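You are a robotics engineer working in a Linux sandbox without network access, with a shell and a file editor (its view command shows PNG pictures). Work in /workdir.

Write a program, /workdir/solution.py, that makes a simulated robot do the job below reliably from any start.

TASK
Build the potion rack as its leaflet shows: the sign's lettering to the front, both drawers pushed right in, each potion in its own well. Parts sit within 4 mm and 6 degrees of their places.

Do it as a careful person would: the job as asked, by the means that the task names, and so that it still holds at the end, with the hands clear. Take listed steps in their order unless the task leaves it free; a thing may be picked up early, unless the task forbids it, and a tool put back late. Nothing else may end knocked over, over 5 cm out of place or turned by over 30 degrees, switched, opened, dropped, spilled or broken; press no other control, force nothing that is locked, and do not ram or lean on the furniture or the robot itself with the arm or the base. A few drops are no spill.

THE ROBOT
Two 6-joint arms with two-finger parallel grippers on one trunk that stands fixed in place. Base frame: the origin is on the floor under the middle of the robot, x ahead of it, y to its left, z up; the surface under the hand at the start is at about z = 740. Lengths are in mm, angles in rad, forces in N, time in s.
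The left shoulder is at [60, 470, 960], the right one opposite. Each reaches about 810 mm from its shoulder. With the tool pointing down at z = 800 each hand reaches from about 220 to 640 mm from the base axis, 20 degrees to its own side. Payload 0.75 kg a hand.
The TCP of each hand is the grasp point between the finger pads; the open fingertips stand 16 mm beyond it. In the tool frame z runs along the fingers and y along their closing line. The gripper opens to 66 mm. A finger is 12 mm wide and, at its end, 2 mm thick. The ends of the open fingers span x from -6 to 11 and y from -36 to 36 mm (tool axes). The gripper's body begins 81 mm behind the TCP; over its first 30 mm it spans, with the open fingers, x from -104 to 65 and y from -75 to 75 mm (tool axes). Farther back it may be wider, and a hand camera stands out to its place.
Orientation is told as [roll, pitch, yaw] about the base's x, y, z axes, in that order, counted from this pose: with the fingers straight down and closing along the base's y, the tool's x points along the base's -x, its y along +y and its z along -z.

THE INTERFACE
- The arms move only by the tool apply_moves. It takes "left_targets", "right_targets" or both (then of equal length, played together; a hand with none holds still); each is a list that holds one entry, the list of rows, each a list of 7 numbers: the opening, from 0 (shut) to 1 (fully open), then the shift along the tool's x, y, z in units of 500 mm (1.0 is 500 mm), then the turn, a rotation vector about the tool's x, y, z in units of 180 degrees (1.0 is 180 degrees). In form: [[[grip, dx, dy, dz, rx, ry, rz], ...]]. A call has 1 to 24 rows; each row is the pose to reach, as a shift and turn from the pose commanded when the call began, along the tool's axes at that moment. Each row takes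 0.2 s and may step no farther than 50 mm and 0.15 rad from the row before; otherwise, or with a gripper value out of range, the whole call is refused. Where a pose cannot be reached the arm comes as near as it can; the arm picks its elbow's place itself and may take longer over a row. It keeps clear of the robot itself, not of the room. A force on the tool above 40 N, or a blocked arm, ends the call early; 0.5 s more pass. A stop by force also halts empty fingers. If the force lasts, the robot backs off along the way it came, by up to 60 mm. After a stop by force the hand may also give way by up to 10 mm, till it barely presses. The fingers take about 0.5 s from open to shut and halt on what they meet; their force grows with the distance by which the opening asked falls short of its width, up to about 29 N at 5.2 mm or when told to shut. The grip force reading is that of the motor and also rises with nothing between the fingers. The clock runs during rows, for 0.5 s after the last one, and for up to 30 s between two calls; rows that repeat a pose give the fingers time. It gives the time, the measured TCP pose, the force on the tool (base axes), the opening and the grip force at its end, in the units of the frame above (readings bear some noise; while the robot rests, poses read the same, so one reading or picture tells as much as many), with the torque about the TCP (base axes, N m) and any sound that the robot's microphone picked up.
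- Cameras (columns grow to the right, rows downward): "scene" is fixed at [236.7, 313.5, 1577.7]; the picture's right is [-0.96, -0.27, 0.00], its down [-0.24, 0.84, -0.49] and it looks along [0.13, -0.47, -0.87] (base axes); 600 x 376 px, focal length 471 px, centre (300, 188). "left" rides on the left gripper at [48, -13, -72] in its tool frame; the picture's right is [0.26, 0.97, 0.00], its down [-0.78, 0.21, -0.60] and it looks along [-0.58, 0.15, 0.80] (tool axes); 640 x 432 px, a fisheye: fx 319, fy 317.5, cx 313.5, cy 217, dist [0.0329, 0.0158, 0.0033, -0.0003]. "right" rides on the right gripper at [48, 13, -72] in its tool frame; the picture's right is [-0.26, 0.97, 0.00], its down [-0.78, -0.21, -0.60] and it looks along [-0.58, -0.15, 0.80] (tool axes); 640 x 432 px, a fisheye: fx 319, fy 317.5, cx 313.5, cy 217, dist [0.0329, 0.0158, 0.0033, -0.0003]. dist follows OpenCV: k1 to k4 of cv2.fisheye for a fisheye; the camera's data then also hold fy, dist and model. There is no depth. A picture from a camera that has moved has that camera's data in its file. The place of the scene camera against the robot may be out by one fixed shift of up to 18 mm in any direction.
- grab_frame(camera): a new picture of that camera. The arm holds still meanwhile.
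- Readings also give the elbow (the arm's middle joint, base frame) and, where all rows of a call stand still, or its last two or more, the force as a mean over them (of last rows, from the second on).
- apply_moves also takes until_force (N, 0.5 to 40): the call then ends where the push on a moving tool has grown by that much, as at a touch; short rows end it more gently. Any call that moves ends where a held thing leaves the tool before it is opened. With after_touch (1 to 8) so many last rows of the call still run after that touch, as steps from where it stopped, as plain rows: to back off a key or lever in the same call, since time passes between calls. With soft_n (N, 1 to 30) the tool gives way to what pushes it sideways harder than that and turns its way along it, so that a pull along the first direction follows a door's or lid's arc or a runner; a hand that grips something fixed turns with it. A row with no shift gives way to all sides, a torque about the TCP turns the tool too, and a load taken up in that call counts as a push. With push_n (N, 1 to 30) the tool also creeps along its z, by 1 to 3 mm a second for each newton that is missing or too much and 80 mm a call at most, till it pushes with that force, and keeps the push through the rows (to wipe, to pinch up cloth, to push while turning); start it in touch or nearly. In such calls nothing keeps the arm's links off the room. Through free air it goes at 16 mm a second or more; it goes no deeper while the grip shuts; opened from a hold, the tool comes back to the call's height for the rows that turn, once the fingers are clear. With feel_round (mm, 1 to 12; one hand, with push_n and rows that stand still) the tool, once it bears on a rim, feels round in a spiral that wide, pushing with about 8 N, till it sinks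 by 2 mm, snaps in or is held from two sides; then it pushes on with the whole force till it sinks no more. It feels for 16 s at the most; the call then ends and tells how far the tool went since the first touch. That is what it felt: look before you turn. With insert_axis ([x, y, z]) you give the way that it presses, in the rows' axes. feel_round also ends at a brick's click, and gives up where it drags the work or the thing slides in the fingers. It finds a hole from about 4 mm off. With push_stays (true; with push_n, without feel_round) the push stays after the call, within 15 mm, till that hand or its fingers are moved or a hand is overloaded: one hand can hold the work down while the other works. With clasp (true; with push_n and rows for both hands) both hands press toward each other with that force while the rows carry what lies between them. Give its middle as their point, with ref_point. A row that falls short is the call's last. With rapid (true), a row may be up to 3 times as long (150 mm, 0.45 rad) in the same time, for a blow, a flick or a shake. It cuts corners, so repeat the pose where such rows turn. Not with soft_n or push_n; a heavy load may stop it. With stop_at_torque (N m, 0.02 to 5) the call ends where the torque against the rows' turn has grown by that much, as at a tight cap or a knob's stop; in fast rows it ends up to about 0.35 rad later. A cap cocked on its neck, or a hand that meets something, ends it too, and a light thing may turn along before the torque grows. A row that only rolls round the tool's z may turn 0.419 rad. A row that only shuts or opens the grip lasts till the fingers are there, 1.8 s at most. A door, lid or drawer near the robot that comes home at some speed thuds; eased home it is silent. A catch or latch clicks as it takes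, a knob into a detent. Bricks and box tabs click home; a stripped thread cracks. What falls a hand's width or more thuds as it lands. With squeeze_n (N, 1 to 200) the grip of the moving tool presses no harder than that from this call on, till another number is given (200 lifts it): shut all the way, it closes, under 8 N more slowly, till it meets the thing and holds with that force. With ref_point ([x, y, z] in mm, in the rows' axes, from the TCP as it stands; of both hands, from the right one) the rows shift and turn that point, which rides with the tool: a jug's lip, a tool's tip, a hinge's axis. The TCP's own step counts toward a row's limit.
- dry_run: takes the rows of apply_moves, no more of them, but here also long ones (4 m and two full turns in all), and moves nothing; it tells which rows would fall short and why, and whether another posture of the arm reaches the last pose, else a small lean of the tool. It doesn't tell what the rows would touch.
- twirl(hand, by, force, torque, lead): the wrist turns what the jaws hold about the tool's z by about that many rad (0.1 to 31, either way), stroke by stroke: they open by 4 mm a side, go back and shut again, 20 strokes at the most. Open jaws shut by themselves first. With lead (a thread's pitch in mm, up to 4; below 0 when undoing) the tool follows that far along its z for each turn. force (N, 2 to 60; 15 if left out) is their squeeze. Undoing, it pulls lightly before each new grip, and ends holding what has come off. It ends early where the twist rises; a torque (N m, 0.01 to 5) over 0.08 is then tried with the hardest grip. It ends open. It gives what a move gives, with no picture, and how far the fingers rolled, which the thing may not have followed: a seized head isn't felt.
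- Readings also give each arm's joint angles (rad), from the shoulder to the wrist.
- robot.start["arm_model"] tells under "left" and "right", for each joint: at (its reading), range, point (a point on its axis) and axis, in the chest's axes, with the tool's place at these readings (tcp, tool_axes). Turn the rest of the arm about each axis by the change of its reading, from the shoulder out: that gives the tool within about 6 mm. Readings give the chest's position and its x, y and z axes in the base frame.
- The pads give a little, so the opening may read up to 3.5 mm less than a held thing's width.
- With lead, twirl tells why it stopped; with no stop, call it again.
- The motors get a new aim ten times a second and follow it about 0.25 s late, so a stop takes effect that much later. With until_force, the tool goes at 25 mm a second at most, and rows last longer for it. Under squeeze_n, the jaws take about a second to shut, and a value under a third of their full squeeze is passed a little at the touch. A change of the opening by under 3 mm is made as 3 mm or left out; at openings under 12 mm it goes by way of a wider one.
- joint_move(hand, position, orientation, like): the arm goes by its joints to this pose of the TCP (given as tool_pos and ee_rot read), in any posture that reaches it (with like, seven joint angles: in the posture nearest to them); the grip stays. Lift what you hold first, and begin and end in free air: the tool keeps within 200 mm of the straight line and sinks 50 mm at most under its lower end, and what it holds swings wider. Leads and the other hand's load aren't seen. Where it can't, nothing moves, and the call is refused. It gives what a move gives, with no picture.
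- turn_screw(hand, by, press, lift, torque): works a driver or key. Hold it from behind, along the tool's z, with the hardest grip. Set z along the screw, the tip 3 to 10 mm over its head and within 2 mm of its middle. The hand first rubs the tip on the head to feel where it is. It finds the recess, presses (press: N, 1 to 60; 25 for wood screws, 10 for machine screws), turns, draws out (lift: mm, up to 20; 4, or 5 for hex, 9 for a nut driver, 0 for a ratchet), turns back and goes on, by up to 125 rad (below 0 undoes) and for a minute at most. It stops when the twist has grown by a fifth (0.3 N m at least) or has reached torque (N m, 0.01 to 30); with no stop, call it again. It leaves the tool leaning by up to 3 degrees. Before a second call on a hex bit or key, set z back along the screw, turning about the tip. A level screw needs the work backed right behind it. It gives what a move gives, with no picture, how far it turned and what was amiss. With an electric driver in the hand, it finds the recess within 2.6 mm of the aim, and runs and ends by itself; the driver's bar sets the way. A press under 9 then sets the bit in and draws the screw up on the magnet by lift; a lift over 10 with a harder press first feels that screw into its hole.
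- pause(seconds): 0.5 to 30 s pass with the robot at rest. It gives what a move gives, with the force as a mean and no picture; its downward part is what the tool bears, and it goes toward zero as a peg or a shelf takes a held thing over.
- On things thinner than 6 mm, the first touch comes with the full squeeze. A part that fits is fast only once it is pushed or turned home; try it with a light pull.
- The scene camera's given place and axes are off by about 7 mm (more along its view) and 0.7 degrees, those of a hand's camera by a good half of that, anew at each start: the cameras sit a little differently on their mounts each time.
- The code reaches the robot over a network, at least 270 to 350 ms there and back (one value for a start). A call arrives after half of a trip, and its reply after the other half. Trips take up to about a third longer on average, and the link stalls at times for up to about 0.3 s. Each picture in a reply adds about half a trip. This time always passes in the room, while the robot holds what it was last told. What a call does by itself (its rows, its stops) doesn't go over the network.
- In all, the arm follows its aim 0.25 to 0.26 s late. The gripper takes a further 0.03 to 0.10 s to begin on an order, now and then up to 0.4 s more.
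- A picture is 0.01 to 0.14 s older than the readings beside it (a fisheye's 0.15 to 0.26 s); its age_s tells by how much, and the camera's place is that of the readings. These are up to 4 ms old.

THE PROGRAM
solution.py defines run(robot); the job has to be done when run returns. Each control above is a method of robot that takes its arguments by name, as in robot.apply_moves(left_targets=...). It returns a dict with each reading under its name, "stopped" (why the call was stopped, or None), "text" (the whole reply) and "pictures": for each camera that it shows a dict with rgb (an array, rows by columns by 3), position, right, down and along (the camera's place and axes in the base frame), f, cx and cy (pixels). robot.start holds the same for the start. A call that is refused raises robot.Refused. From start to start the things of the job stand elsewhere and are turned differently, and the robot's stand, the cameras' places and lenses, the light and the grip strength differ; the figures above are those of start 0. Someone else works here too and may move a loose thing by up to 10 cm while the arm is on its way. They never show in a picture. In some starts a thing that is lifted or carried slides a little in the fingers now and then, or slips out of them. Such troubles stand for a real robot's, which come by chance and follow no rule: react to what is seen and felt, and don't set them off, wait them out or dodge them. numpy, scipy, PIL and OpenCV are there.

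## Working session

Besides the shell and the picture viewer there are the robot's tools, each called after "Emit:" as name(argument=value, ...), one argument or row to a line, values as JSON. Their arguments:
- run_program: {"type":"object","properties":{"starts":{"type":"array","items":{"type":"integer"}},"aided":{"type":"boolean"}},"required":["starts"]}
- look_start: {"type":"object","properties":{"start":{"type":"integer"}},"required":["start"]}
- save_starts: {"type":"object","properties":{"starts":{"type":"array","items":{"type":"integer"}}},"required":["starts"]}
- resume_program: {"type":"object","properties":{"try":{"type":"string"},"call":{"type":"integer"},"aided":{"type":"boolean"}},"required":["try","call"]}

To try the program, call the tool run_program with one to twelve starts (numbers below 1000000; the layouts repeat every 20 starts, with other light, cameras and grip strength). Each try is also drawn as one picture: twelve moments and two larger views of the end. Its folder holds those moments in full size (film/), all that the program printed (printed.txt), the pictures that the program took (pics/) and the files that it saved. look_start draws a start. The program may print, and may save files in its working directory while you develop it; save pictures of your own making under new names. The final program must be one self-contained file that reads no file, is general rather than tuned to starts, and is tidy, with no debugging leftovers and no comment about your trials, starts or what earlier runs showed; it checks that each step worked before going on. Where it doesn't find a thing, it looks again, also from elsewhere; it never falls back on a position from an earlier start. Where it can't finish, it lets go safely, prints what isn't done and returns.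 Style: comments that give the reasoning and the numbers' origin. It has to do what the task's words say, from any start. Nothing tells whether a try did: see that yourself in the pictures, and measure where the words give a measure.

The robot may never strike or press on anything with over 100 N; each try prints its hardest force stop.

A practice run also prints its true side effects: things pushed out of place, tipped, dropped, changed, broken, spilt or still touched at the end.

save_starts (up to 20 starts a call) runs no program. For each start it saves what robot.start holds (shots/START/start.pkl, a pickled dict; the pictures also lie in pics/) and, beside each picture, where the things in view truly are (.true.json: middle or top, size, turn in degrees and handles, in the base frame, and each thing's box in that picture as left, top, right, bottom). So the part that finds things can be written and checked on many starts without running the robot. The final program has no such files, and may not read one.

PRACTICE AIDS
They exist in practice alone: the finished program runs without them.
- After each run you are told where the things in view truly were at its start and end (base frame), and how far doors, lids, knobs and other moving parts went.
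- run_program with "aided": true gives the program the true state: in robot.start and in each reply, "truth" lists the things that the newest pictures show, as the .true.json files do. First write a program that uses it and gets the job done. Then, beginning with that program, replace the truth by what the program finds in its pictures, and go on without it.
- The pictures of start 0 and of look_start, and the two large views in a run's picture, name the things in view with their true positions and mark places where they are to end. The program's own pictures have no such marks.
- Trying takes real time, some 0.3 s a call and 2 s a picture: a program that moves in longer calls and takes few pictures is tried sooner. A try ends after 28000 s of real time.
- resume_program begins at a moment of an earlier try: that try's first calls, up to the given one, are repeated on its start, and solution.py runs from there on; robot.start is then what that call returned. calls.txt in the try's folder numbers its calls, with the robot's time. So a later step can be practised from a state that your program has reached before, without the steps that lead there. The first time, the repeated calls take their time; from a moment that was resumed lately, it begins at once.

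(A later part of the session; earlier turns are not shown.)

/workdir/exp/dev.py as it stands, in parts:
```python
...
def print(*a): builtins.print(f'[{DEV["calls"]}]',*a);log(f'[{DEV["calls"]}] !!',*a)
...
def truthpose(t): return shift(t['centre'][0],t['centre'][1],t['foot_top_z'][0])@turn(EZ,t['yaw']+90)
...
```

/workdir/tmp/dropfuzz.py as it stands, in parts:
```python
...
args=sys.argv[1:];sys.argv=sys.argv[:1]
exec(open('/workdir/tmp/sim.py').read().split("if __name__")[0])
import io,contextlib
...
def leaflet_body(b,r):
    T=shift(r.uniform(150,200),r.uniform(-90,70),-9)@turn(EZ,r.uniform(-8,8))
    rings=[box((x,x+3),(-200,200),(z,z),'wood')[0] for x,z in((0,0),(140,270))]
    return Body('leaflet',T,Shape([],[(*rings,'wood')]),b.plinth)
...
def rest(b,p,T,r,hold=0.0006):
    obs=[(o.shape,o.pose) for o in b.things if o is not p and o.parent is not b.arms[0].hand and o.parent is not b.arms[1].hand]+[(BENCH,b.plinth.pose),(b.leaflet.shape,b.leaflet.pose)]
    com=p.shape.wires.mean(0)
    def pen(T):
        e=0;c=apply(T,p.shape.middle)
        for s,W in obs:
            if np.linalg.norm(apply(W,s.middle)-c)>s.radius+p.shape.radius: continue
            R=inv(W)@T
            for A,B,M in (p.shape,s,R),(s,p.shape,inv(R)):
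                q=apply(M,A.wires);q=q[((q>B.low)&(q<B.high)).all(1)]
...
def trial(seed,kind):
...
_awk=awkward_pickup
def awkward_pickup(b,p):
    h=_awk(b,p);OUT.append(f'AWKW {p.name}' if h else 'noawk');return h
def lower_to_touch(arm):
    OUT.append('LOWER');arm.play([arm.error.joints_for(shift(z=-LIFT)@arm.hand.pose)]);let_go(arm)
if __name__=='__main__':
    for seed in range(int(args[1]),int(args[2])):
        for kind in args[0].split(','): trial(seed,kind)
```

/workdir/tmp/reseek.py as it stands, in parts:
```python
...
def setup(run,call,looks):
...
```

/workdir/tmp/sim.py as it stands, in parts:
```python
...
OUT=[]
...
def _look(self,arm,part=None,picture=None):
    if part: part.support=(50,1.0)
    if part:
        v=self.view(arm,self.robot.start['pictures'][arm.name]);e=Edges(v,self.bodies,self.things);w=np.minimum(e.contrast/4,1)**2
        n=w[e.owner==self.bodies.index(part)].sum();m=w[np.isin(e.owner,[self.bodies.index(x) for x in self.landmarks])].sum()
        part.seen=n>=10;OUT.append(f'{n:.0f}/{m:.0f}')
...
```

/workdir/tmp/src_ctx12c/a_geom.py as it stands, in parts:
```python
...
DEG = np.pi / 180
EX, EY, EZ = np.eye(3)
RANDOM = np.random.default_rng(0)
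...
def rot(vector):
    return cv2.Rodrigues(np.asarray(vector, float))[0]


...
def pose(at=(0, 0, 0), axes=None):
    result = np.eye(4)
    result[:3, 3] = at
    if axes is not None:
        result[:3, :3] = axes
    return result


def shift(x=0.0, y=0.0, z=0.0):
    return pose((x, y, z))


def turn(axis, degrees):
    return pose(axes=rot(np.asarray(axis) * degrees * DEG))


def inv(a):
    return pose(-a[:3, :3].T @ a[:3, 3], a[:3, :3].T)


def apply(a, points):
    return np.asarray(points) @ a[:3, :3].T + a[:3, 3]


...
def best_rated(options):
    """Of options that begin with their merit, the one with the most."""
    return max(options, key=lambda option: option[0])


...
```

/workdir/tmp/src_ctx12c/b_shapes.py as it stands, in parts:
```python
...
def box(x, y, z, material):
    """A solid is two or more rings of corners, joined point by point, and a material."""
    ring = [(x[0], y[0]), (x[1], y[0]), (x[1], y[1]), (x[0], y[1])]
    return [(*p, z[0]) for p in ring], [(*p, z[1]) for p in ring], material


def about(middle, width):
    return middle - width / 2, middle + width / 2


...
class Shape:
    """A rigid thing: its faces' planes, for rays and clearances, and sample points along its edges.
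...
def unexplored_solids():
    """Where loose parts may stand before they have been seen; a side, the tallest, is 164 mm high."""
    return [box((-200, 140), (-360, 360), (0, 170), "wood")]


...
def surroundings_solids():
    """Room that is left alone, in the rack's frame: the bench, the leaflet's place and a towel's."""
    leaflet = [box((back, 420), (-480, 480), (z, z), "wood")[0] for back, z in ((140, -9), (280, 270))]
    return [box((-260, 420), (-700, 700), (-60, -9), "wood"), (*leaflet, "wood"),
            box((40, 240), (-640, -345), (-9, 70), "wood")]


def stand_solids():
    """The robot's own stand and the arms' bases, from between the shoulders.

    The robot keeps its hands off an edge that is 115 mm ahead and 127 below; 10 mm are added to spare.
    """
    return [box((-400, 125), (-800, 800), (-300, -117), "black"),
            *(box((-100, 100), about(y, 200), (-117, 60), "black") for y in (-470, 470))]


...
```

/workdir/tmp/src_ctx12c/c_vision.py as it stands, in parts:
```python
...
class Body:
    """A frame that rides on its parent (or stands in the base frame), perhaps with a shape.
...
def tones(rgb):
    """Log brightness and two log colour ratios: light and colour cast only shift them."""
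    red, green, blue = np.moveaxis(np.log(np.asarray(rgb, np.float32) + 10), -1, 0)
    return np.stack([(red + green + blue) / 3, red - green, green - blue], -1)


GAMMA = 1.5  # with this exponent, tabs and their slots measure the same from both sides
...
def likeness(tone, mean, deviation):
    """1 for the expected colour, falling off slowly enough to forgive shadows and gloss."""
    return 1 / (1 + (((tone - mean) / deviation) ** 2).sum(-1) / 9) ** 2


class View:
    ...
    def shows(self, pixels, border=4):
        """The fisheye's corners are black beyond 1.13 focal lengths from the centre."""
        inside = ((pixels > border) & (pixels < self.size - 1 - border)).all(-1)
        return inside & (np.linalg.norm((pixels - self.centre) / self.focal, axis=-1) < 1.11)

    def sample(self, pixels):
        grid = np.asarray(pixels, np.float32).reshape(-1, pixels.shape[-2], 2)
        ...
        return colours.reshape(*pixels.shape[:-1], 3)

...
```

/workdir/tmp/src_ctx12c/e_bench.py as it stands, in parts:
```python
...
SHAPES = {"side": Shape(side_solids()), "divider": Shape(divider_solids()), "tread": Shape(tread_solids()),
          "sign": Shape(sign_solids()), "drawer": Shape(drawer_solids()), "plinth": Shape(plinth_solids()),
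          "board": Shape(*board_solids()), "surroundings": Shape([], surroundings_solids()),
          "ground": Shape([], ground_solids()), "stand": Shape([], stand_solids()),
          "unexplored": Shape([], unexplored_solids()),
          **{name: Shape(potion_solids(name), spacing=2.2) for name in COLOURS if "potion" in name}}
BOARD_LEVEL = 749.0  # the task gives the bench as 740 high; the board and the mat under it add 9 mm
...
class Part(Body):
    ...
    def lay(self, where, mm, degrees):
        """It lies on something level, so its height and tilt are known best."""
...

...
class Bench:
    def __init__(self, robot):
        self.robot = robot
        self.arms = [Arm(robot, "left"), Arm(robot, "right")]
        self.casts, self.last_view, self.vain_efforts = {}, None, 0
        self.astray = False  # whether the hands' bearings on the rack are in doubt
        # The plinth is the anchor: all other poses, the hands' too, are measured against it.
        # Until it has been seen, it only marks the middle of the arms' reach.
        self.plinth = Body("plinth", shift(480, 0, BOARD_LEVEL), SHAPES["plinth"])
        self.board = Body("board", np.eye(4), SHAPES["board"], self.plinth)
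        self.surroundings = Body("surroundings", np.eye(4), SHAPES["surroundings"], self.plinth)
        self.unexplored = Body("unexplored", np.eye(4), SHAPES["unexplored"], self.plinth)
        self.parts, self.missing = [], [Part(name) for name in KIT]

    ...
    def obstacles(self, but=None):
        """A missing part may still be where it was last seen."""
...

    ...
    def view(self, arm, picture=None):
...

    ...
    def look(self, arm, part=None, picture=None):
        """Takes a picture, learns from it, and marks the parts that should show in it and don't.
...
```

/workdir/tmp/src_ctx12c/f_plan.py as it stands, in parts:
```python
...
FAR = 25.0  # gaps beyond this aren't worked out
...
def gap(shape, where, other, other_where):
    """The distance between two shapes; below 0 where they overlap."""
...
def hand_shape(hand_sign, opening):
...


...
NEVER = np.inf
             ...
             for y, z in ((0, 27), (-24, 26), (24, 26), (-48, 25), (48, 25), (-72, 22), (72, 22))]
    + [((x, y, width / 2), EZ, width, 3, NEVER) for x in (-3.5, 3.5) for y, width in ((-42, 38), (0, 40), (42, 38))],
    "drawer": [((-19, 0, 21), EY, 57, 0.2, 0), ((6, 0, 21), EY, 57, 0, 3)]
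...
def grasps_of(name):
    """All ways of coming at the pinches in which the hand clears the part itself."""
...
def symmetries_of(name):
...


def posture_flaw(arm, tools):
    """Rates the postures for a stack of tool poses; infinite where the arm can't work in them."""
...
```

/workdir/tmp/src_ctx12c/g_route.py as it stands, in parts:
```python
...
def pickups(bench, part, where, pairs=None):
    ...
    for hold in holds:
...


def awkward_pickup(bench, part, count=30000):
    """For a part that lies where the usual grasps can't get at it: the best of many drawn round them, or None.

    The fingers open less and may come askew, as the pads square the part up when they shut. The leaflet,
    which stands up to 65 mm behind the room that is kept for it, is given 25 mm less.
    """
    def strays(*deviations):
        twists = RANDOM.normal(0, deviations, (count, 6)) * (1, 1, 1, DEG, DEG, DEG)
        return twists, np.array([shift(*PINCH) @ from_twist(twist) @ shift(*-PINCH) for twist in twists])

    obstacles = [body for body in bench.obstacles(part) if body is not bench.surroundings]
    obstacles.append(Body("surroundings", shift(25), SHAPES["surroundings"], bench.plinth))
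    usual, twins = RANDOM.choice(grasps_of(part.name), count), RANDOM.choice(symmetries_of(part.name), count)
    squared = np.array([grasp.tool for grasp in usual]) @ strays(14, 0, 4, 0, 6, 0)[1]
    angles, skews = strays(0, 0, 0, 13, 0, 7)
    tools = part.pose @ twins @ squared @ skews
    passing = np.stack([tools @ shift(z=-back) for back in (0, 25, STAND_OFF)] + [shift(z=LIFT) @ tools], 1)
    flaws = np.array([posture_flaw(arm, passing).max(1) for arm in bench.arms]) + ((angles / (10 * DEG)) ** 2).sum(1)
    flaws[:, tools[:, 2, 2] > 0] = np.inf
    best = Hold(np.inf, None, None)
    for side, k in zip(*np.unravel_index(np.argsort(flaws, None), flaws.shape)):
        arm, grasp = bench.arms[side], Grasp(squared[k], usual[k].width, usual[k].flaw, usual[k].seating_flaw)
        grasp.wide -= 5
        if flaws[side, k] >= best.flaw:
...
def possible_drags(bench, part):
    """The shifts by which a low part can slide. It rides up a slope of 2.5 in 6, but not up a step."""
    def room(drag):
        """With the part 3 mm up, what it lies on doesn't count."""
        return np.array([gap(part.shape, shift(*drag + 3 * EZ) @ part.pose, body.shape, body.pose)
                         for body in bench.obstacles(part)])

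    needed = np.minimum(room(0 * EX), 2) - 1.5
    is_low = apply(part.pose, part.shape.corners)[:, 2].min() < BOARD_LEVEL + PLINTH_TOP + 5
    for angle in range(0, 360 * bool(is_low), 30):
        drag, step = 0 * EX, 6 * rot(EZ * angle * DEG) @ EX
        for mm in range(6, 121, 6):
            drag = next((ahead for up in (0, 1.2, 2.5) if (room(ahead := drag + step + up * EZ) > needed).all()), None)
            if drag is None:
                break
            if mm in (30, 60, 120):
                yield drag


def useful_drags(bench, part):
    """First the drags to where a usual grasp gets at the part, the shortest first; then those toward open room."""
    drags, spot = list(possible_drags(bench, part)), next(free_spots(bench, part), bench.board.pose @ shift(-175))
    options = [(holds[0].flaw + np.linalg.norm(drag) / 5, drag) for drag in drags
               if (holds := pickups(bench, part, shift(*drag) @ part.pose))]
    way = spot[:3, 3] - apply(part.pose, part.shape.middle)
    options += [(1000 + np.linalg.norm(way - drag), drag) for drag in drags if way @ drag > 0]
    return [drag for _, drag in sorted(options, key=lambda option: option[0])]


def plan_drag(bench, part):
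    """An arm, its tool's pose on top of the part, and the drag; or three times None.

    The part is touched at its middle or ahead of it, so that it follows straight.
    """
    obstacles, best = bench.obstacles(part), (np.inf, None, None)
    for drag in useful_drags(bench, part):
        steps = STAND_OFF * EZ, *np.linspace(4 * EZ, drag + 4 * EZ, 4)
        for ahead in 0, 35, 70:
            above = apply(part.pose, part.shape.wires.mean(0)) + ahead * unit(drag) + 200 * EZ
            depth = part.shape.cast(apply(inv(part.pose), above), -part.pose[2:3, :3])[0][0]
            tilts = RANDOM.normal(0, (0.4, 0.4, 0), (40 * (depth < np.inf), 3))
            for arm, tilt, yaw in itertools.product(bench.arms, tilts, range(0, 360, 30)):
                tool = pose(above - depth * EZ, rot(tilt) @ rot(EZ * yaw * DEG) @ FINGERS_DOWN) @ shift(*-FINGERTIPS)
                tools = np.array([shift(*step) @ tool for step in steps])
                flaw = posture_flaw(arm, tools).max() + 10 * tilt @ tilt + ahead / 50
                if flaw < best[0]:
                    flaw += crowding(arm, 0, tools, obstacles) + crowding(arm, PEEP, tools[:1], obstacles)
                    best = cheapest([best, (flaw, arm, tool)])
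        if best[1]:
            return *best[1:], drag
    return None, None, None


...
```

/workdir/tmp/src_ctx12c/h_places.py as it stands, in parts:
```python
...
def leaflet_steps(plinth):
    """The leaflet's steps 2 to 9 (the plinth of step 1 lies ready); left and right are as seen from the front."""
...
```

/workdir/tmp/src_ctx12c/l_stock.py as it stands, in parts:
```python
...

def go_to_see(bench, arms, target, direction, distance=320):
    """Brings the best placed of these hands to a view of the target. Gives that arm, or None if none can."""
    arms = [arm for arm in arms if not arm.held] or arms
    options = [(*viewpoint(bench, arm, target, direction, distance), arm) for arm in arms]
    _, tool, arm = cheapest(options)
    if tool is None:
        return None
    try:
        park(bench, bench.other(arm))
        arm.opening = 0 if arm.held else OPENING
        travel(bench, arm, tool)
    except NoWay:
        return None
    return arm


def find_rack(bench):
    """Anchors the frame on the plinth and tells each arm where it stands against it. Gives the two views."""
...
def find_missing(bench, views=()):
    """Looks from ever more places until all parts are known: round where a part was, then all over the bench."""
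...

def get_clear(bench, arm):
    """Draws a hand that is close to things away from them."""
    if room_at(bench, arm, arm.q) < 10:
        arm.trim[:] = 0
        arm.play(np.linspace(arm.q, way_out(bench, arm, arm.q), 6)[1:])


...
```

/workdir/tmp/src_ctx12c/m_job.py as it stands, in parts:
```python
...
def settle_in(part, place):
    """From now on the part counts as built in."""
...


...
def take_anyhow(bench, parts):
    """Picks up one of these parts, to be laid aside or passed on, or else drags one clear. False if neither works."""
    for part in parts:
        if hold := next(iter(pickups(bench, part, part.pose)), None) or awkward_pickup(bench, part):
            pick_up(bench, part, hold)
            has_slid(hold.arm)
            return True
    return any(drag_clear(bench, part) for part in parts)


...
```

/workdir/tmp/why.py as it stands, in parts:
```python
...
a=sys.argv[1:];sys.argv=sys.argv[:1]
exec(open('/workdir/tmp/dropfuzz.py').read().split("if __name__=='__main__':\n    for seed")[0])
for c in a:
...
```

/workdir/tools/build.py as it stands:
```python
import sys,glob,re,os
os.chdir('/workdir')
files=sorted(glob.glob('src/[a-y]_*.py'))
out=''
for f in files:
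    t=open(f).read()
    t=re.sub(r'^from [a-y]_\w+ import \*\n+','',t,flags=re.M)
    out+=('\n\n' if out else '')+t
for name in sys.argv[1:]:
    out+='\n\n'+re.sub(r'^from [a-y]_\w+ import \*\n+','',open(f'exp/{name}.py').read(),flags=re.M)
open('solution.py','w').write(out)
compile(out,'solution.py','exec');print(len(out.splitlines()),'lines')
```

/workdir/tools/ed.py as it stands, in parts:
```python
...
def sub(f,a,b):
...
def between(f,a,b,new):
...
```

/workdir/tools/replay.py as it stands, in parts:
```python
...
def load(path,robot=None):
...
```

```bash
cd /workdir && cp -r src tmp/src_ctx13a && cat > tmp/backfuzz.py <<'E'
"""Offline: a plate has fallen behind the rack or the rails; does the planner get it into its place?"""
import sys,os
a=sys.argv[1:];sys.argv=sys.argv[:1]
exec(open('/workdir/tmp/dropfuzz.py').read().split("if __name__=='__main__':\n    for seed")[0].replace('b.leaflet','b.true_leaflet'))
def make(seed,kind):
    r=np.random.default_rng(seed);st=int(r.integers(20));b=setup(st);b.true_leaflet=leaflet_body(b,r)
    steps=leaflet_steps(b.plinth)
    places=[pl for s in steps for pl in s]
    places[:2]=steps[0][::-1]
    k=r.choice([i for i,pl in enumerate(places) if pl.name.split()[-1]==kind])
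    def next_part(pl):
        ps=[p for p in b.parts if p.name==pl.name and not p.place]
        return min(ps,key=lambda p:p.pose[0,3]+r.normal(0,20))
    for pl in places[:k]:
        p=next_part(pl);p.lay(pl.pose,.3,.3);settle_in(p,pl)
    pl=places[k];p=next_part(pl);p.origin=p.pose
    R=p.pose[:3,:3];ax=R[:,1] if kind=='sign' else R[:,0]
    if kind in('side','divider','sign'): R=rot(ax*r.choice((-1,1))*88*DEG)@R
    elif kind=='potion': R=rot(EZ*r.uniform(0,7))@rot(EX*90*DEG)
    R=rot(r.normal(0,(2,2,12 if kind=='sign' else 35))*DEG)@R
    x,y={'sign':((105,150),(-250,0)),'side':((70,140),(60,360)),'divider':((90,150),(0,230)),'potion':((90,150),(-300,100))}[kind]
    c=apply(b.plinth.pose,(r.uniform(*x),r.uniform(*y),25))
    T=pose(c,R)@shift(*-p.shape.middle)
    p.lay(rest(b,p,T,r),.3,.3)
    return b,p,next(s for s in steps if pl in s),r,st
if 'find_leaflet' in globals():
    def find_leaflet(b):
        OUT.append('LEAF');b.leaflet=Body('leaflet',b.true_leaflet.local@shift(z=9),SHAPES['leaflet'],b.plinth);return True
if __name__=='__main__':
    for seed in range(int(a[1]),int(a[2])):
        for kind in a[0].split(','): trial(seed,kind)
E
(OMP_NUM_THREADS=1 timeout 560 ./py tmp/backfuzz.py sign 0 14 > tmp/bf1.txt 2>&1 &) ; OMP_NUM_THREADS=1 timeout 560 ./py tmp/backfuzz.py side,divider 0 8 > tmp/bf2.txt 2>&1; sleep 5; cat tmp/bf1.txt tmp/bf2.txt
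```

```text
sign 0 L17 mid[113,-33,6]x[-2,0,-10]z[10,-2,-2] STUCK !!!! 23s
sign 1 L9 mid[127,-222,3]x[0,0,-10]z[10,0,0] LOOP d!!!!!!!!!!!!! 65s
sign 2 L16 mid[132,-7,1]x[3,0,10]z[-10,0,3] LOOP !d!!!!!!!!!!!! 143s
sign 3 L16 mid[149,-183,1]x[-2,0,10]z[-10,1,-2] STUCK !!!! 65s
side 0 L17 mid[71,319,7]x[3,9,-2]z[9,-3,0] ok aphS 12s
divider 0 L17 mid[88,197,11]x[10,-3,0]z[-3,-9,-3] ok aphS 10s
side 1 L9 mid[106,158,20]x[1,10,-2]z[-10,1,1] ok phhS 5s
divider 1 L9 mid[122,76,4]x[10,0,0]z[0,-10,0] LOOP dp!p!p!p!p!p!p!p!p!p!p!p!p! 53s
side 2 L16 mid[106,99,30]x[-2,-10,-1]z[-10,2,0] ok aphS 11s
divider 2 L16 mid[96,97,17]x[7,6,-3]z[-6,8,2] ok apS 9s
side 3 L16 mid[92,214,76]x[8,1,-6]z[-2,-8,-5] ok pS 3s
divider 3 L16 mid[122,98,5]x[10,1,-2]z[-1,10,0] LOOP dp!p!p!p!p!p!p!p!p!p!p!p!p! 65s
side 4 L14 mid[101,190,37]x[-2,9,-4]z[10,2,-1] ok aphS 6s
divider 4 L14 mid[125,104,4]x[10,2,-1]z[2,-10,0] STUCK !!!! 12s
side 5 L13 mid[84,189,12]x[-1,10,1]z[-10,-1,0] ok phhS 6s
divider 5 L13 mid[106,102,13]x[9,3,-4]z[2,-10,-1] ok aphS 12s
side 6 L8 mid[123,64,34]x[-2,10,0]z[10,2,1] STUCK !!!! 16s
divider 6 L8 mid[135,2,2]x[10,0,-2]z[0,-10,0] STUCK !!!! 27s
side 7 L18 mid[104,139,50]x[-3,9,0]z[-7,-2,7] ok phS 3s
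divider 7 L18 mid[113,57,10]x[9,3,-4]z[3,-10,-1] STUCK !!!! 51s
```

```bash
cd /workdir && cat tmp/bf1.txt | tail -n +5; for k in sign1 divider1 sign2; do head -c 700 tmp/fz/$k.txt; echo; echo; done; ./py - <<'E'
import json
for s in range(20):
    for c in ['scene','left','right']:
        t=[t for t in json.load(open(f'shots/{s}/pics/000_{c}.true.json'))['things'] if 'plinth' in t['name']]
        if t: print(s,t[0]['centre'][:2],end='; ');break
E
```

```text
sign 4 L14 mid[123,-8,3]x[-2,0,-10]z[10,-2,-2] STUCK !!!! 22s
sign 1 L9 mid[127,-222,3]x[0,0,-10]z[10,0,0]
noawk
DRAG sign
@mid[128,-162,3]x[0,0,-10]z[10,0,0]
noawk
!!the right hand's camera doesn't see the rack where it was
noawk
!!the right hand's camera doesn't see the rack where it was
noawk
!!the right hand's camera doesn't see the rack where it was
noawk
!!the right hand's camera doesn't see the rack where it was
noawk
!!the right hand's camera doesn't see the rack where it was
noawk
!!the right hand's camera doesn't see the rack where it was
noawk
!!the right hand's camera doesn't see the rack where it was
noawk
!!the right hand's camera doesn't see the rack where it was
noawk
!!the right hand's camera doesn't see the rack where it was
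noawk
!!t

divider 1 L9 mid[122,76,4]x[10,0,0]z[0,-10,0]
noawk
DRAG divider
@mid[122,196,4]x[10,0,0]z[0,-10,0]
PICK L 5.2 p[-10 -3 24] z[ 2 0 -10] c[10 0 2] s535
!!the left hand's camera doesn't see the rack where it was
PICK L 6.3 p[-10 3 24] z[0 0 -10] c[10 0 -0] s567
!!the left hand's camera doesn't see the rack where it was
PICK L 6.7 p[-10 -3 24] z[ 2 0 -10] c[10 0 2] s535
!!the left hand's camera doesn't see the rack where it was
PICK L 6.9 p[-10 -3 24] z[5 0 -9] c[-9 0 -5] s496
!!the left hand's camera doesn't see the rack where it was
PICK L 7.8 p[-10 3 24] z[0 0 -10] c[10 0 -0] s567
!!the left hand's camera doesn't see the rack where it was
PICK L 7.5 p[-10 -3 24] z[5 0 -9] c[9 0 5] s489
!!the

sign 2 L16 mid[132,-7,1]x[3,0,10]z[-10,0,3]
noawk
nodrag
!!no hand can get at the sign
@mid[133,-7,1]x[3,0,9]z[-9,0,3]
noawk
DRAG sign
@mid[133,113,1]x[3,0,9]z[-9,0,3]
noawk
!!the left hand's camera doesn't see the rack where it was
noawk
!!the left hand's camera doesn't see the rack where it was
noawk
!!the left hand's camera doesn't see the rack where it was
noawk
!!the left hand's camera doesn't see the rack where it was
noawk
!!the left hand's camera doesn't see the rack where it was
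noawk
!!the left hand's camera doesn't see the rack where it was
noawk
!!the left hand's camera doesn't see the rack where it was
noawk
!!the left hand's camera doesn't see the rack where it was
noawk
!!the 

0 [428.0, -130.0]; 1 [478.0, -80.0]; 2 [478.0, -130.0]; 3 [478.0, 20.0]; 4 [478.0, 70.0]; 5 [478.0, 20.0]; 6 [528.0, 20.0]; 7 [428.0, 20.0]; 8 [478.0, -130.0]; 9 [478.0, 70.0]; 10 [478.0, -80.0]; 11 [428.0, -30.0]; 12 [428.0, -80.0]; 13 [428.0, 70.0]; 14 [478.0, -80.0]; 15 [428.0, -80.0]; 16 [428.0, -30.0]; 17 [428.0, -30.0]; 18 [478.0, -130.0]; 19 [478.0, -80.0]; 
```

```bash
cd /workdir && cat tools/ed.py && ./py - <<'E'
from ed import *
sub('tmp/sim.py',"    if part: part.support=(50,1.0)\n","    self.astray=False\n    if part: part.support=(50,1.0)\n")
E
grep -n "surroundings" src/*.py exp/dev.py tools/*.py | cut -c1-170; sed -n '/^class Edges/,/^class Fit/p' src/c_vision.py | sed -n '1,75p'
```

```text
def _p(f): return '/workdir/'+f if '/' in f or '.' in f else f'/workdir/src/{f}.py'
def sub(f,a,b):
    f=_p(f)
    t=open(f).read(); assert t.count(a)==1,(f,a,t.count(a)); open(f,'w').write(t.replace(a,b))
def between(f,a,b,new):
    f=_p(f)
    t=open(f).read(); i=t.index(a); j=t.index(b,i) if b else len(t); open(f,'w').write(t[:i]+new+t[j:])
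src/b_shapes.py:219:def surroundings_solids():
src/e_bench.py:9:          "board": Shape(*board_solids()), "surroundings": Shape([], surroundings_solids()),
src/e_bench.py:69:        self.surroundings = Body("surroundings", np.eye(4), SHAPES["surroundings"], self.plinth)
src/e_bench.py:79:        return [body for body in [*self.things, *unsure, self.surroundings, self.stand] if body is not but]
src/g_route.py:83:    obstacles = [body for body in bench.obstacles(part) if body is not bench.surroundings]
src/g_route.py:84:    obstacles.append(Body("surroundings", shift(25), SHAPES["surroundings"], bench.plinth))
class Edges:
    """The model's edge points that a view should show, and the colours expected on their two sides."""

    BESIDE = 2.0  # px: far enough from an edge to be clear of its blur

    def __init__(self, view, bodies, measured):
        self.view, self.bodies = view, bodies
        eye = view.camera.pose[:3, 3]
        found = []
        for index, body in enumerate(bodies):
            if body in measured:
                shape, where = body.shape, body.pose
                to_eye = apply(inv(where), eye) - shape.points
                first, second = ((normal * to_eye).sum(1) > 0 for normal in shape.normals)
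                crease = (shape.normals[0] * shape.normals[1]).sum(1) < 0.6
                keep = np.flatnonzero((first != second) | (first & crease))
                found.append(np.column_stack([np.full(len(keep), index), keep, apply(where, shape.points[keep]),
                                              shape.tangents[keep] @ where[:3, :3].T]))
        found = np.vstack(found)
        pixels = view.pixels(found[:, 2:5])
        along = view.pixels(found[:, 2:5] + 0.1 * found[:, 5:]) - pixels
        # Points closer together than a pixel, or off the picture, tell nothing.
        keep = view.shows(pixels) & (np.linalg.norm(along, axis=1) > 0.03)
        found, pixels, along = found[keep], pixels[keep], unit(along[keep])
        across = along[:, ::-1] * (1, -1)

        offsets = np.array([-self.BESIDE - 0.6, -0.25, 0.25, self.BESIDE + 0.6])
        beside = pixels + offsets[:, None, None] * across
        depth, _, material, upward, rough = (a.reshape(4, -1) for a in view.render(bodies, beside.reshape(-1, 2)))
        mean, deviation = (a.reshape(4, -1, 3) for a in expected_tones(material.ravel(), upward.ravel()))
        known = material >= 0
        mean[~known] = 0
        # An edge counts where it is in plain sight, has some contrast, and no second edge runs close by.
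        step = np.linalg.norm((mean[2] - mean[1]) / TONE_SPREAD[0], axis=1)
        other = np.linalg.norm((mean[[0, 3]] - mean[[1, 2]]) / TONE_SPREAD[0], axis=2).max(0)
        distance = np.linalg.norm(found[:, 2:5] - eye, axis=1)
        keep = (depth[1:3].max(0) > distance - 1.5) & ~rough.any(0) & (step > 1) & (other < 0.5 * step)
        keep &= np.abs(depth[1:3] - distance).min(0) < 6
        self.owner, self.index = found[keep, 0].astype(int), found[keep, 1].astype(int)
        self.pixels, self.along, self.across = pixels[keep], along[keep], across[keep]
        self.mean, self.deviation, self.known = mean[::3, keep], deviation[::3, keep], known[::3, keep]
        self.material, self.upward, self.contrast = material[::3, keep], upward[::3, keep], step[keep]
        # The shapes are good to about 0.25 mm, which is more than a pixel for what is near the lens.
        self.slack = np.hypot(1, 0.25 * view.focal[0] / distance[keep])

    def points(self):
        points = np.zeros((len(self.owner), 3))
        for index in np.unique(self.owner):
            body, mine = self.bodies[index], self.owner == index
            points[mine] = apply(body.pose, body.shape.points[self.index[mine]])
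        return points

    def offsets(self):
        """How far across the edge each point has moved since it was first projected, in px."""
        return ((self.view.pixels(self.points()) - self.pixels) * self.across).sum(1)

    def jacobian(self, unknowns):
        """The offsets' change with the twists of the unknown bodies."""
        points, view = self.points(), self.view
        nudged = view.pixels(points + 0.01 * np.eye(3)[:, None])
        gradient = ((nudged - view.pixels(points)) * self.across).sum(2).T * 100
        result = np.zeros((len(points), 6 * len(unknowns)))
        for column, unknown in enumerate(unknowns):
            carries = np.array([unknown in body.chain() for body in self.bodies])[self.owner]
            sign = carries[:, None] - float(unknown in view.camera.chain())
            where = unknown.pose
            twist = np.hstack([gradient @ where[:3, :3], np.cross(points - where[:3, 3], gradient) @ where[:3, :3]])
            result[:, 6 * column:6 * column + 6] = sign * twist
        return result

    def search(self, reach):
        """Scores every half pixel within reach of each point as the place of its edge."""
        pad = int(2 * self.BESIDE)
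        steps = np.arange(-2 * reach - pad, 2 * reach + pad + 1) / 2
        line = self.pixels[:, None] + steps[:, None] * self.across[:, None]
```

```bash
cd /workdir && ./py - <<'E'
from ed import *
between('b_shapes','def surroundings_solids():','def stand_solids():','''def surroundings_solids():
    """Room that is left alone, in the rack's frame: the bench and a towel's place."""
    return [box((-260, 420), (-700, 700), (-60, -9), "wood"), box((40, 240), (-640, -345), (-9, 70), "wood")]


def leaflet_solids(width):
    """The room of the leaflet, from the middle of its foot: an A3 card that leans back by 1 in 2."""
    return [(*(box((z / 2, 280), about(0, width), (z, z), "wood")[0] for z in (0, 280)), "wood")]


''')
sub('e_bench','''          "unexplored": Shape([], unexplored_solids()),
''','''          "unexplored": Shape([], unexplored_solids()), "leaflet": Shape([], leaflet_solids(450)),
          "leaflet's range": Shape([], leaflet_solids(960)),
''')
sub('e_bench','''        self.parts, self.missing = [], [Part''','''        # The leaflet's foot is 15 to 100 mm behind the board. It is only measured if a part has fallen near it.
        self.leaflet = Body("leaflet", shift(140, 0, -9), SHAPES["leaflet's range"], self.plinth)
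        self.parts, self.missing = [], [Part''')
sub('e_bench','''        return [body for body in [*self.things, *unsure, self.surroundings, self.stand] if body is not but]''',
'''        return [body for body in [*self.things, *unsure, self.surroundings, self.leaflet, self.stand] if body is not but]''')
sub('g_route','''    The fingers open less and may come askew, as the pads square the part up when they shut. The leaflet,
    which stands up to 65 mm behind the room that is kept for it, is given 25 mm less.
''','''    The fingers open less and may come askew, as the pads square the part up when they shut.
''')
sub('g_route','''    obstacles = [body for body in bench.obstacles(part) if body is not bench.surroundings]
    obstacles.append(Body("surroundings", shift(25), SHAPES["surroundings"], bench.plinth))
''','''    obstacles = bench.obstacles(part)
''')
sub('l_stock','''def get_clear(bench, arm):''','''def rate_leaflet(view, wheres):
    """For each pose, at how many points of the leaflet's foot and ends the picture is white only on the inner side."""
    foot = [[(2.5, y, 5), (-5, y, 0)] for y in range(-200, 201, 10)]
    ends = [[(z / 2, side * y, z) for y in (205, 215)] for z in range(10, 121, 10) for side in (-1, 1)]
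    rim = np.array(foot + ends).reshape(-1, 3)
    pixels = view.pixels(rim @ wheres[:, :3, :3].transpose(0, 2, 1) + wheres[:, None, :3, 3])
    white = likeness(tones(view.sample(pixels) ** (1 / GAMMA)) - view.cast, *PAPER)
    shown = view.shows(pixels)
    return ((white[:, ::2] - white[:, 1::2]) * shown[:, ::2] * shown[:, 1::2]).sum(1)


def find_leaflet(bench):
    """Narrows the room that is kept for the leaflet down to where it stands, if two views show that clearly."""
    views = [bench.look(arm) for side in (1, -1)
             if (arm := go_to_see(bench, bench.arms, apply(bench.plinth.pose, (180, 90 * side, 30)), (0.7, 0, -1), 380))]
    best, ranges = (0, np.array([190, 0, 0])), np.array([60, 160, 15])
    for count, share in (20000, 1), (2000, 0.1):
        guesses = best[1] + RANDOM.uniform(-share, share, (count, 3)) * ranges
        wheres = np.array([bench.plinth.pose @ shift(x, y, -9) @ turn(EZ, yaw) for x, y, yaw in guesses])
        best = best_rated([best, *zip(sum((rate_leaflet(view, wheres) for view in views), np.zeros(count)), guesses)])
    if best[0] > 20:
        x, y, yaw = best[1]
        bench.leaflet = Body("leaflet", shift(x - 3, y, -9) @ turn(EZ, yaw), SHAPES["leaflet"], bench.plinth)


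def get_clear(bench, arm):''')
sub('m_job','''    for part in parts:
        if hold := next''','''    if any(gap(part.shape, shift(60) @ part.pose, bench.leaflet.shape, bench.leaflet.pose) < FAR for part in parts):
        find_leaflet(bench)
    for part in parts:
        if hold := next''')
sub('tmp/backfuzz.py',"b.true_leaflet.local@shift(z=9)","b.true_leaflet.local@shift(-3)")
E
(OMP_NUM_THREADS=1 timeout 570 ./py tmp/backfuzz.py sign 0 14 > tmp/bf1.txt 2>&1 &) ; OMP_NUM_THREADS=1 timeout 570 ./py tmp/backfuzz.py side,divider 0 8 > tmp/bf2.txt 2>&1; sleep 1; cat tmp/bf1.txt tmp/bf2.txt
```

```text
sign 0 L17 mid[113,-33,6]x[-2,0,-10]z[10,-2,-2] STUCK !!!! 37s
sign 1 L9 mid[127,-222,3]x[0,0,-10]z[10,0,0] STUCK dd!!!! 44s
sign 2 L16 mid[132,-7,1]x[3,0,10]z[-10,0,3] ok ddaphS 37s
sign 3 L16 mid[149,-183,1]x[-2,0,10]z[-10,1,-2] STUCK d!d!!! 43s
sign 4 L14 mid[123,-8,3]x[-2,0,-10]z[10,-2,-2] STUCK !!!! 25s
sign 5 L13 mid[144,-150,-1]x[-2,0,-10]z[10,1,-2] LOOP d!!!!!!!!!!!!! 102s
side 0 L17 mid[71,319,7]x[3,9,-2]z[9,-3,0] ok aphS 19s
divider 0 L17 mid[88,197,11]x[10,-3,0]z[-3,-9,-3] ok aphS 15s
side 1 L9 mid[106,158,20]x[1,10,-2]z[-10,1,1] ok phhS 6s
divider 1 L9 mid[122,76,4]x[10,0,0]z[0,-10,0] ok dphhS 23s
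side 2 L16 mid[106,99,30]x[-2,-10,-1]z[-10,2,0] ok aphS 12s
divider 2 L16 mid[96,97,17]x[7,6,-3]z[-6,8,2] ok dphS 19s
side 3 L16 mid[92,214,76]x[8,1,-6]z[-2,-8,-5] ok pS 3s
divider 3 L16 mid[122,98,5]x[10,1,-2]z[-1,10,0] ok dphS 20s
side 4 L14 mid[101,190,37]x[-2,9,-4]z[10,2,-1] ok phS 5s
divider 4 L14 mid[125,104,4]x[10,2,-1]z[2,-10,0] STUCK !!!! 14s
side 5 L13 mid[84,189,12]x[-1,10,1]z[-10,-1,0] ok phhS 7s
divider 5 L13 mid[106,102,13]x[9,3,-4]z[2,-10,-1] ok aphhS 22s
side 6 L8 mid[123,64,34]x[-2,10,0]z[10,2,1] ok dphhS 18s
divider 6 L8 mid[135,2,2]x[10,0,-2]z[0,-10,0] STUCK !!!! 19s
side 7 L18 mid[104,139,50]x[-3,9,0]z[-7,-2,7] ok phS 2s
divider 7 L18 mid[113,57,10]x[9,3,-4]z[3,-10,-1] STUCK !!!! 38s
```

```bash
cd /workdir && cat tmp/bf1.txt | tail -n +7; cat > tmp/why2.py <<'E'
import sys
aa=sys.argv[1:];sys.argv=sys.argv[:1]
exec(open('/workdir/tmp/backfuzz.py').read().split("if __name__=='__main__':\n    for seed in range(int(a[1])")[0])
for c in aa:
    kind,seed=c.split(':');b,p,step,r,st=make(int(seed),kind);find_leaflet(b)
    C=apply(inv(b.plinth.pose)@p.pose,p.shape.corners)
    print(c,'P',b.plinth.pose[:2,3],'leaflet',tw(b.leaflet.local)[[0,1,5]].round(),'range',C.min(0).round(),C.max(0).round())
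    res=collections.Counter()
    for arm in b.arms:
        for g in grasps_of(p.name):
            for twin in symmetries_of(p.name):
                T=p.pose@twin@g.tool
                if T[2,2]>0.1: continue
                f=posture_flaw(arm,np.array([T@shift(z=-k) for k in (0,25,60)]+[shift(z=35)@T])).max()
                if f==np.inf: continue
                sh=hand_shape(arm.kinematics.hand_sign,g.wide)
                gs={o.name:min(gap(sh,T@shift(z=-k),o.shape,o.pose) for k in (0,25,60)) for o in b.obstacles(p)}
                res[arm.name[0],tuple(g.pinch.round().astype(int).tolist()),g.width,','.join(f'{k[:4]}{gs[k]:.0f}' for k in gs if gs[k]<1)]=min(gs.values())
    for k,v in sorted(res.items(),key=lambda kv:-kv[1])[:3]: print('    ',k)
    print('   drags',[d.round().astype(int).tolist() for d in useful_drags(b,p)][:8])
E
OMP_NUM_THREADS=1 ./py tmp/why2.py sign:0 sign:1 sign:3 sign:4 sign:5 divider:4 divider:6 divider:7; grep -n "RAILS" -A3 src/b_shapes.py | head -8; sed -n '/^def finger_solids/,$p' src/b_shapes.py
```

```text
sign:0 P [428. -30.] leaflet [161. -83.  -8.] range [  77. -121.   -3.] [141.  57.  16.]
     ('r', (-4, -42, 19), 38, 'plin-5,side0')
     ('r', (-4, -42, 19), 38, 'plin-6,side0')
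     ('r', (-4, 0, 20), 40, 'boar-6,plin-3,side-4,leaf-1')
   drags []
sign:1 P [478.  70.] leaflet [195. -67.   7.] range [ 104. -310.   -0.] [ 148. -134.    6.]
     ('r', (-4, -42, 19), 38, 'boar-1,surr-16')
     ('r', (4, -42, 19), 38, 'boar-4,surr-19')
     ('r', (-4, -42, 19), 38, 'boar-2,surr-34')
   drags [[0, 120, 0], [0, 60, 0], [0, 30, 0]]
sign:3 P [428. -30.] leaflet [159.  38.   1.] range [ 128. -272.   -9.] [173. -94.  12.]
     ('r', (4, -42, 19), 38, 'boar-3,surr-2')
     ('r', (4, -42, 19), 38, 'boar-3,surr-2,leaf0')
     ('r', (4, -42, 19), 38, 'boar-3,surr-1')
   drags [[0, 120, 2], [0, 60, 0], [0, 30, 0]]
sign:4 P [478. -80.] leaflet [173.  67.  -7.] range [ 85. -95.  -6.] [152.  82.  14.]
     ('r', (0, -48, 25), 6, 'boar-11,plin-21,side-11,trea-13,draw-18,red -18,yell-18,surr-25')
     ('r', (0, -24, 26), 6, 'boar-4,plin-22,side-22,trea-15,divi-22,yell-10,surr-25')
     ('r', (0, -72, 22), 6, 'boar-14,plin-22,side-24,trea-15,divi-22,surr-25')
   drags [[0, 120, 0], [0, 60, 0], [0, 30, 0]]
sign:5 P [428.  70.] leaflet [187.  -7.  -3.] range [ 117. -239.   -9.] [165. -62.   8.]
     ('r', (0, -48, 25), 6, 'boar-4,draw-24,red -16,gree-8,surr-25')
     ('r', (0, -48, 25), 6, 'boar-4,plin-0,draw-10,red -8,gree-16,surr-25')
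     ('r', (0, -72, 22), 6, 'boar-6,draw-25,surr-25')
   drags [[-15, 26, 2], [0, 120, 0], [0, 60, 0], [0, 30, 0], [-15, -26, 2]]
divider:4 P [478. -80.] leaflet [173.  67.  -7.] range [89. 72. -2.] [166. 133.  10.]
   drags [[0, -30, 0], [0, -60, 0], [0, -120, 0]]
divider:6 P [ 478. -130.] leaflet [164. -31.  -2.] range [ 99. -24.  -9.] [170.  27.  13.]
     ('r', (-10, -3, 24), 49, 'side-8')
     ('r', (-10, 3, 24), 49, 'side-8,surr-1')
     ('r', (-10, 3, 24), 49, 'boar0,side-8')
   drags [[0, 120, 0], [-15, 26, 1], [0, 60, 0], [0, 30, 0], [-15, -26, 1]]
divider:7 P [ 478. -130.] leaflet [192.  34.  -4.] range [77. 23. -9.] [152.  86.  28.]
     ('r', (-10, 3, 24), 49, '')
     ('r', (-10, -3, 24), 49, '')
     ('r', (-10, 3, 24), 49, 'side1')
   drags [[-104, -60, 31], [-104, -60, 31], [-52, -30, 21], [-15, 26, 5], [-26, -15, 10], [0, 120, 0], [0, 60, 0], [0, 30, 0]]
197:RAILS = (("side", 30, 244, 90, 80), ("side", 90, 256, 90, 80), ("divider", 60, 148, 0, 52), ("sign", 93, -222, 0, 180))
198-
199-
200-def board_solids():
--
203:    for name, x, y, yaw, length in RAILS:
204-        where, half = shift(x, y) @ turn(EZ, yaw + 90 * (name == "sign")), 6 if name == "sign" else 7
205-        rails += [moved(where, box(about(0, length), about(side * half, 5), (0, 12), "wood")) for side in (-1, 1)]
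def finger_solids(side):
    """One finger in the tool's frame with the gripper shut: the measured wedge and the rough rest."""
    def ring(x, y, z):
        return [(a, side * b, c) for a, b, c in box(x, y, (z, z), "black")[0]]

    end, middle = ring((-0.6, 9.3), (-0.3, 1.3), 16), ring((-13.2, 16.8), (3.1, 15.9), -20)
    knuckle = ring((-27, 27), (5, 27), -50)
    return [(end, middle, "black")], [(middle, knuckle, "black"),
                                      (ring((-31, 33), (5, 29), -50), ring((-31, 33), (5, 29), -81), "black")]


def palm_solids(hand_sign):
    """Crossbar, wrist, the large camera block and the small camera, in the tool's frame."""
    return [box((-36, 26), (-75, 75), (-112, -81), "black"),
            box((-36, 32), (-30, 30), (-225, -112), "black"),
            box((-106, -36), (-34, 34), (-138, -86), "black"),
            box((26, 66), about(13 * hand_sign, 26), (-98, -70), "black")]
```

```bash
cd /workdir && ./py - <<'E'
from ed import *
sub('b_shapes','box((40, 240), (-640, -345), (-9, 70), "wood")]','box((40, 240), (-640, -345), (-9, 45), "wood")]')
sub('f_plan','''    + [((x, y, width / 2), EZ, width, 3, NEVER) for x in (-3.5, 3.5) for y, width in ((-42, 38), (0, 40), (42, 38))],''',
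'''    + [((x, y, width / 2), EZ, width, 3 + abs(y) / 80, NEVER) for x in (-3.5, 3.5)
       for y, width in ((0, 40), (-42, 38), (42, 38), (-76, 33), (76, 33))],''')
between('g_route','def useful_drags(bench, part):','def plan_drag(bench, part):','''def useful_drags(bench, part):
    """First the drags to where a usual grasp gets at the part, then to where an awkward one does, the shortest
    first. The rest follow if they bring it nearer to a shoulder, since most of all it is reach that is lacking."""
    def remoteness(drag):
        middle = apply(part.pose, part.shape.middle) + drag
        return min(np.linalg.norm(middle - arm.kinematics.shoulder) for arm in bench.arms)

    drags = sorted(possible_drags(bench, part), key=np.linalg.norm)
    options = [(holds[0].flaw + np.linalg.norm(drag) / 5, drag) for drag in drags
               if (holds := pickups(bench, part, shift(*drag) @ part.pose))]
    yield from (drag for _, drag in sorted(options, key=lambda option: option[0]))
    yield from (drag for drag in drags if awkward_pickup(bench, part, shift(*drag) @ part.pose, 8000))
    yield from (drag for drag in sorted(drags, key=remoteness) if remoteness(drag) < remoteness(0) - 5)


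''')
sub('g_route','def awkward_pickup(bench, part, count=30000):','def awkward_pickup(bench, part, where, count=30000):')
sub('g_route','    tools = part.pose @ twins @ squared @ skews','    tools = where @ twins @ squared @ skews')
sub('m_job','or awkward_pickup(bench, part):','or awkward_pickup(bench, part, part.pose):')
sub('g_route','if mm in (30, 60, 120):','if mm in (12, 30, 60, 120):')
sub('g_route','tilts = RANDOM.normal(0, (0.4, 0.4, 0), (40 * (depth < np.inf), 3))','tilts = RANDOM.uniform(-0.85, 0.85, (120 * (depth < np.inf), 3)) * (1, 1, 0)')
sub('tmp/dropfuzz.py','''def awkward_pickup(b,p):
    h=_awk(b,p);OUT.append(f'AWKW {p.name}' if h else 'noawk');return h''','''def awkward_pickup(b,p,w,*n):
    h=_awk(b,p,w,*n)
    if not n: OUT.append(f'AWKW {p.name}' if h else 'noawk')
    return h''')
E
grep -n "awkward" exp/*.py tmp/fuzz.py | cut -c1-160
cat > tmp/bf.sh <<'E'
#!/bin/bash
# bf.sh kindsA a0 a1 kindsB b0 b1
cd /workdir
OMP_NUM_THREADS=1 ./py tmp/backfuzz.py $1 $2 $3 > tmp/bf1.txt 2>&1 &
OMP_NUM_THREADS=1 ./py tmp/backfuzz.py $4 $5 $6 > tmp/bf2.txt 2>&1
wait; cat tmp/bf1.txt tmp/bf2.txt
E
chmod +x tmp/bf.sh; tmp/bf.sh sign 0 7 sign 7 14
```

```text
exp/dev.py:89:announce('awkward_pickup',lambda b,p:p.name)
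sign 0 L17 mid[113,-33,6]x[-2,0,-10]z[10,-2,-2] ok aphS 14s
sign 1 L9 mid[127,-222,3]x[0,0,-10]z[10,0,0] STUCK dd!!!! 71s
sign 2 L16 mid[132,-7,1]x[3,0,10]z[-10,0,3] ok ddddphS 68s
sign 3 L16 mid[149,-183,1]x[-2,0,10]z[-10,1,-2] ok d!!!daphS 89s
sign 4 L14 mid[123,-8,3]x[-2,0,-10]z[10,-2,-2] ok daphS 21s
sign 5 L13 mid[144,-150,-1]x[-2,0,-10]z[10,1,-2] ok dddaphS 44s
sign 6 L8 mid[139,-237,2]x[-1,0,-10]z[10,-2,-1] ok ddaphhS 35s
UCK ddd!!!! 48s
sign 7 L18 mid[129,-1,3]x[0,0,-10]z[10,0,0] ok !aphhS 24s
sign 8 L14 mid[125,-187,3]x[3,0,10]z[-9,1,3] ok daphS 26s
sign 9 L8 mid[141,-170,0]x[-2,0,-10]z[10,3,-2] STUCK ddd!!!! 65s
sign 10 L15 mid[147,-217,9]x[8,1,-6]z[6,1,8] STUCK d!d!!d! 73s
sign 7 L18 mid[129,-1,3]x[0,0,-10]z[10,0,0] ok daphhS 40s
sign 8 L14 mid[125,-187,3]x[3,0,10]z[-9,1,3] ok daphS 28s
sign 9 L8 mid[141,-170,0]x[-2,0,-10]z[10,3,-2] ok daphhS 30s
sign 10 L15 mid[147,-217,9]x[8,1,-6]z[6,1,8] ok dapS 29s
sign 11 L2 mid[142,-85,-1]x[2,0,10]z[-10,1,2] ok dddddaphhS 132s
sign 12 L12 mid[129,-135,2]x[4,0,9]z[-9,0,4] ok ddphS 27s
sign 13 L17 mid[123,-122,3]x[0,0,-10]z[10,1,0] ok aphS 6s
```

```bash
cd /workdir && pgrep -fa backfuzz; sed -i "s/announce('awkward_pickup',lambda b,p:p.name)/announce('awkward_pickup',lambda b,p,*a:p.name)/" exp/dev.py; head -c 400 tmp/fz/sign1.txt; echo; tmp/bf.sh divider 0 12 side,potion 0 10
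```

```text
sign 1 L9 mid[127,-222,3]x[0,0,-10]z[10,0,0]
LEAF
noawk
DRAG sign
@mid[128,-252,3]x[0,0,-10]z[10,0,0]
LEAF
noawk
DRAG sign
@mid[157,-253,-6]x[0,0,-10]z[10,-1,0]
LEAF
noawk
nodrag
!!no hand can get at the sign
@mid[157,-253,-6]x[0,0,-10]z[10,-1,0]
LEAF
noawk
nodrag
!!no hand can get at the sign
@mid[157,-253,-6]x[0,0,-10]z[10,-1,0]
LEAF
noawk
nodrag
!!no hand can get at the sign
@mid[157,-253,-6]x[
Still running in the background as job /tmp/bash_jobs.1000/5cdd91a344f2 (pid 13352).
```

```bash
cd /workdir && cat tmp/bf1.txt tmp/bf2.txt | cut -c1-110
```

```text
divider 0 L17 mid[88,197,11]x[10,-3,0]z[-3,-9,-3] ok aphS 9s
divider 1 L9 mid[122,76,4]x[10,0,0]z[0,-10,0] ok dphhS 15s
divider 2 L16 mid[96,97,17]x[7,6,-3]z[-6,8,2] ok dphS 13s
divider 3 L16 mid[122,98,5]x[10,1,-2]z[-1,10,0] ok dphS 14s
divider 4 L14 mid[125,104,4]x[10,2,-1]z[2,-10,0] ok ddapuphhS 21s
divider 5 L13 mid[106,102,13]x[9,3,-4]z[2,-10,-1] ok aphhS 17s
divider 6 L8 mid[135,2,2]x[10,0,-2]z[0,-10,0] ok dddaphhS 73s
divider 7 L18 mid[113,57,10]x[9,3,-4]z[3,-10,-1] ok ddddaphhS 186s
divider 8 L14 mid[108,43,12]x[8,5,-3]z[-5,8,2] STUCK !!!! 169s
divider 9 L8 mid[94,1,17]x[3,-9,-2]z[-8,-4,4] STUCK d!!!! 136s
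divider 10 L15 mid[111,132,8]x[8,-5,-2]z[-5,-9,1] ok phS 3s
divider 11 L2 mid[123,151,4]x[5,9,0]z[-9,5,0] ok dddphS 22s
side 0 L17 mid[71,319,7]x[3,9,-2]z[9,-3,0] ok aphS 8s
potion 0 L17 mid[137,-43,2]x[-10,0,-2]z[0,10,0] ok daphhS 58s
side 1 L9 mid[106,158,20]x[1,10,-2]z[-10,1,1] ok phhS 4s
potion 1 L9 mid[120,91,11]x[4,9,1]z[9,-4,0] ok aphhS 19s
side 2 L16 mid[106,99,30]x[-2,-10,-1]z[-10,2,0] ok aphS 7s
potion 2 L16 mid[121,57,11]x[6,-8,-1]z[-8,-6,0] ok ddpS 23s
side 3 L16 mid[92,214,76]x[8,1,-6]z[-2,-8,-5] ok pS 2s
potion 3 L16 mid[102,87,11]x[-7,2,7]z[3,10,0] ok pS 6s
side 4 L14 mid[101,190,37]x[-2,9,-4]z[10,2,-1] ok phS 3s
potion 4 L14 mid[100,-107,11]x[0,-9,-4]z[-10,0,0] ok aphS 14s
side 5 L13 mid[84,189,12]x[-1,10,1]z[-10,-1,0] ok phhS 9s
potion 5 L13 mid[97,-25,11]x[9,3,-2]z[3,-10,0] STUCK !!!! 135s
side 6 L8 mid[123,64,34]x[-2,10,0]z[10,2,1] ok dphhS 10s
potion 6 L8 mid[103,-101,11]x[8,6,-3]z[5,-8,-3] ok phS 9s
side 7 L18 mid[104,139,50]x[-3,9,0]z[-7,-2,7] ok phS 2s
potion 7 L18 mid[137,-287,4]x[-4,-7,-6]z[-9,5,1] ok phhS 20s
side 8 L14 mid[92,134,52]x[4,-6,-7]z[-6,-7,2] ok pS 4s
potion 8 L14 mid[114,-150,11]x[0,-8,-6]z[-10,0,0] ok pS 6s
side 9 L8 mid[75,60,27]x[9,4,-1]z[3,-9,-3] ok aphhS 8s
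potion 9 L8 mid[144,55,2]x[-4,-3,-9]z[-5,9,0] STUCK !!!! 67s
```

```bash
cd /workdir && ./py - <<'E'
from ed import *
sub('l_stock','''

def go_to_see(''','''PAPER = tones((200, 190, 178)), np.array([0.25, 0.04, 0.05])  # the leaflet's white, and how much it varies


def go_to_see(''')
E
cat > exp/leaf.py <<'E'
_rate=rate_leaflet
VIEWS=[]
def rate_leaflet(v,w):
    r=_rate(v,w)
    if v not in VIEWS: VIEWS.append(v)
    log('score',r.max());return r
def build(bench,steps):
    find_missing(bench,find_rack(bench))
    find_leaflet(bench)
    T=[t for t in DEV['truth'] if 'leaflet' in t['name']]
    L=T and inv(DEV['P'])@truthpose(T[0])@shift(-96.5)
    print('est',tw(bench.leaflet.local)[[0,1,5]],'true',T and tw(L)[[0,1,5]])
    pickle.dump(([{**vars(v),'camera':v.camera.pose,'foreground':[]} for v in VIEWS],bench.plinth.pose,L),open('views.pkl','wb'))
E
./py tools/build.py dev leaf
```

```text
2986 lines
```

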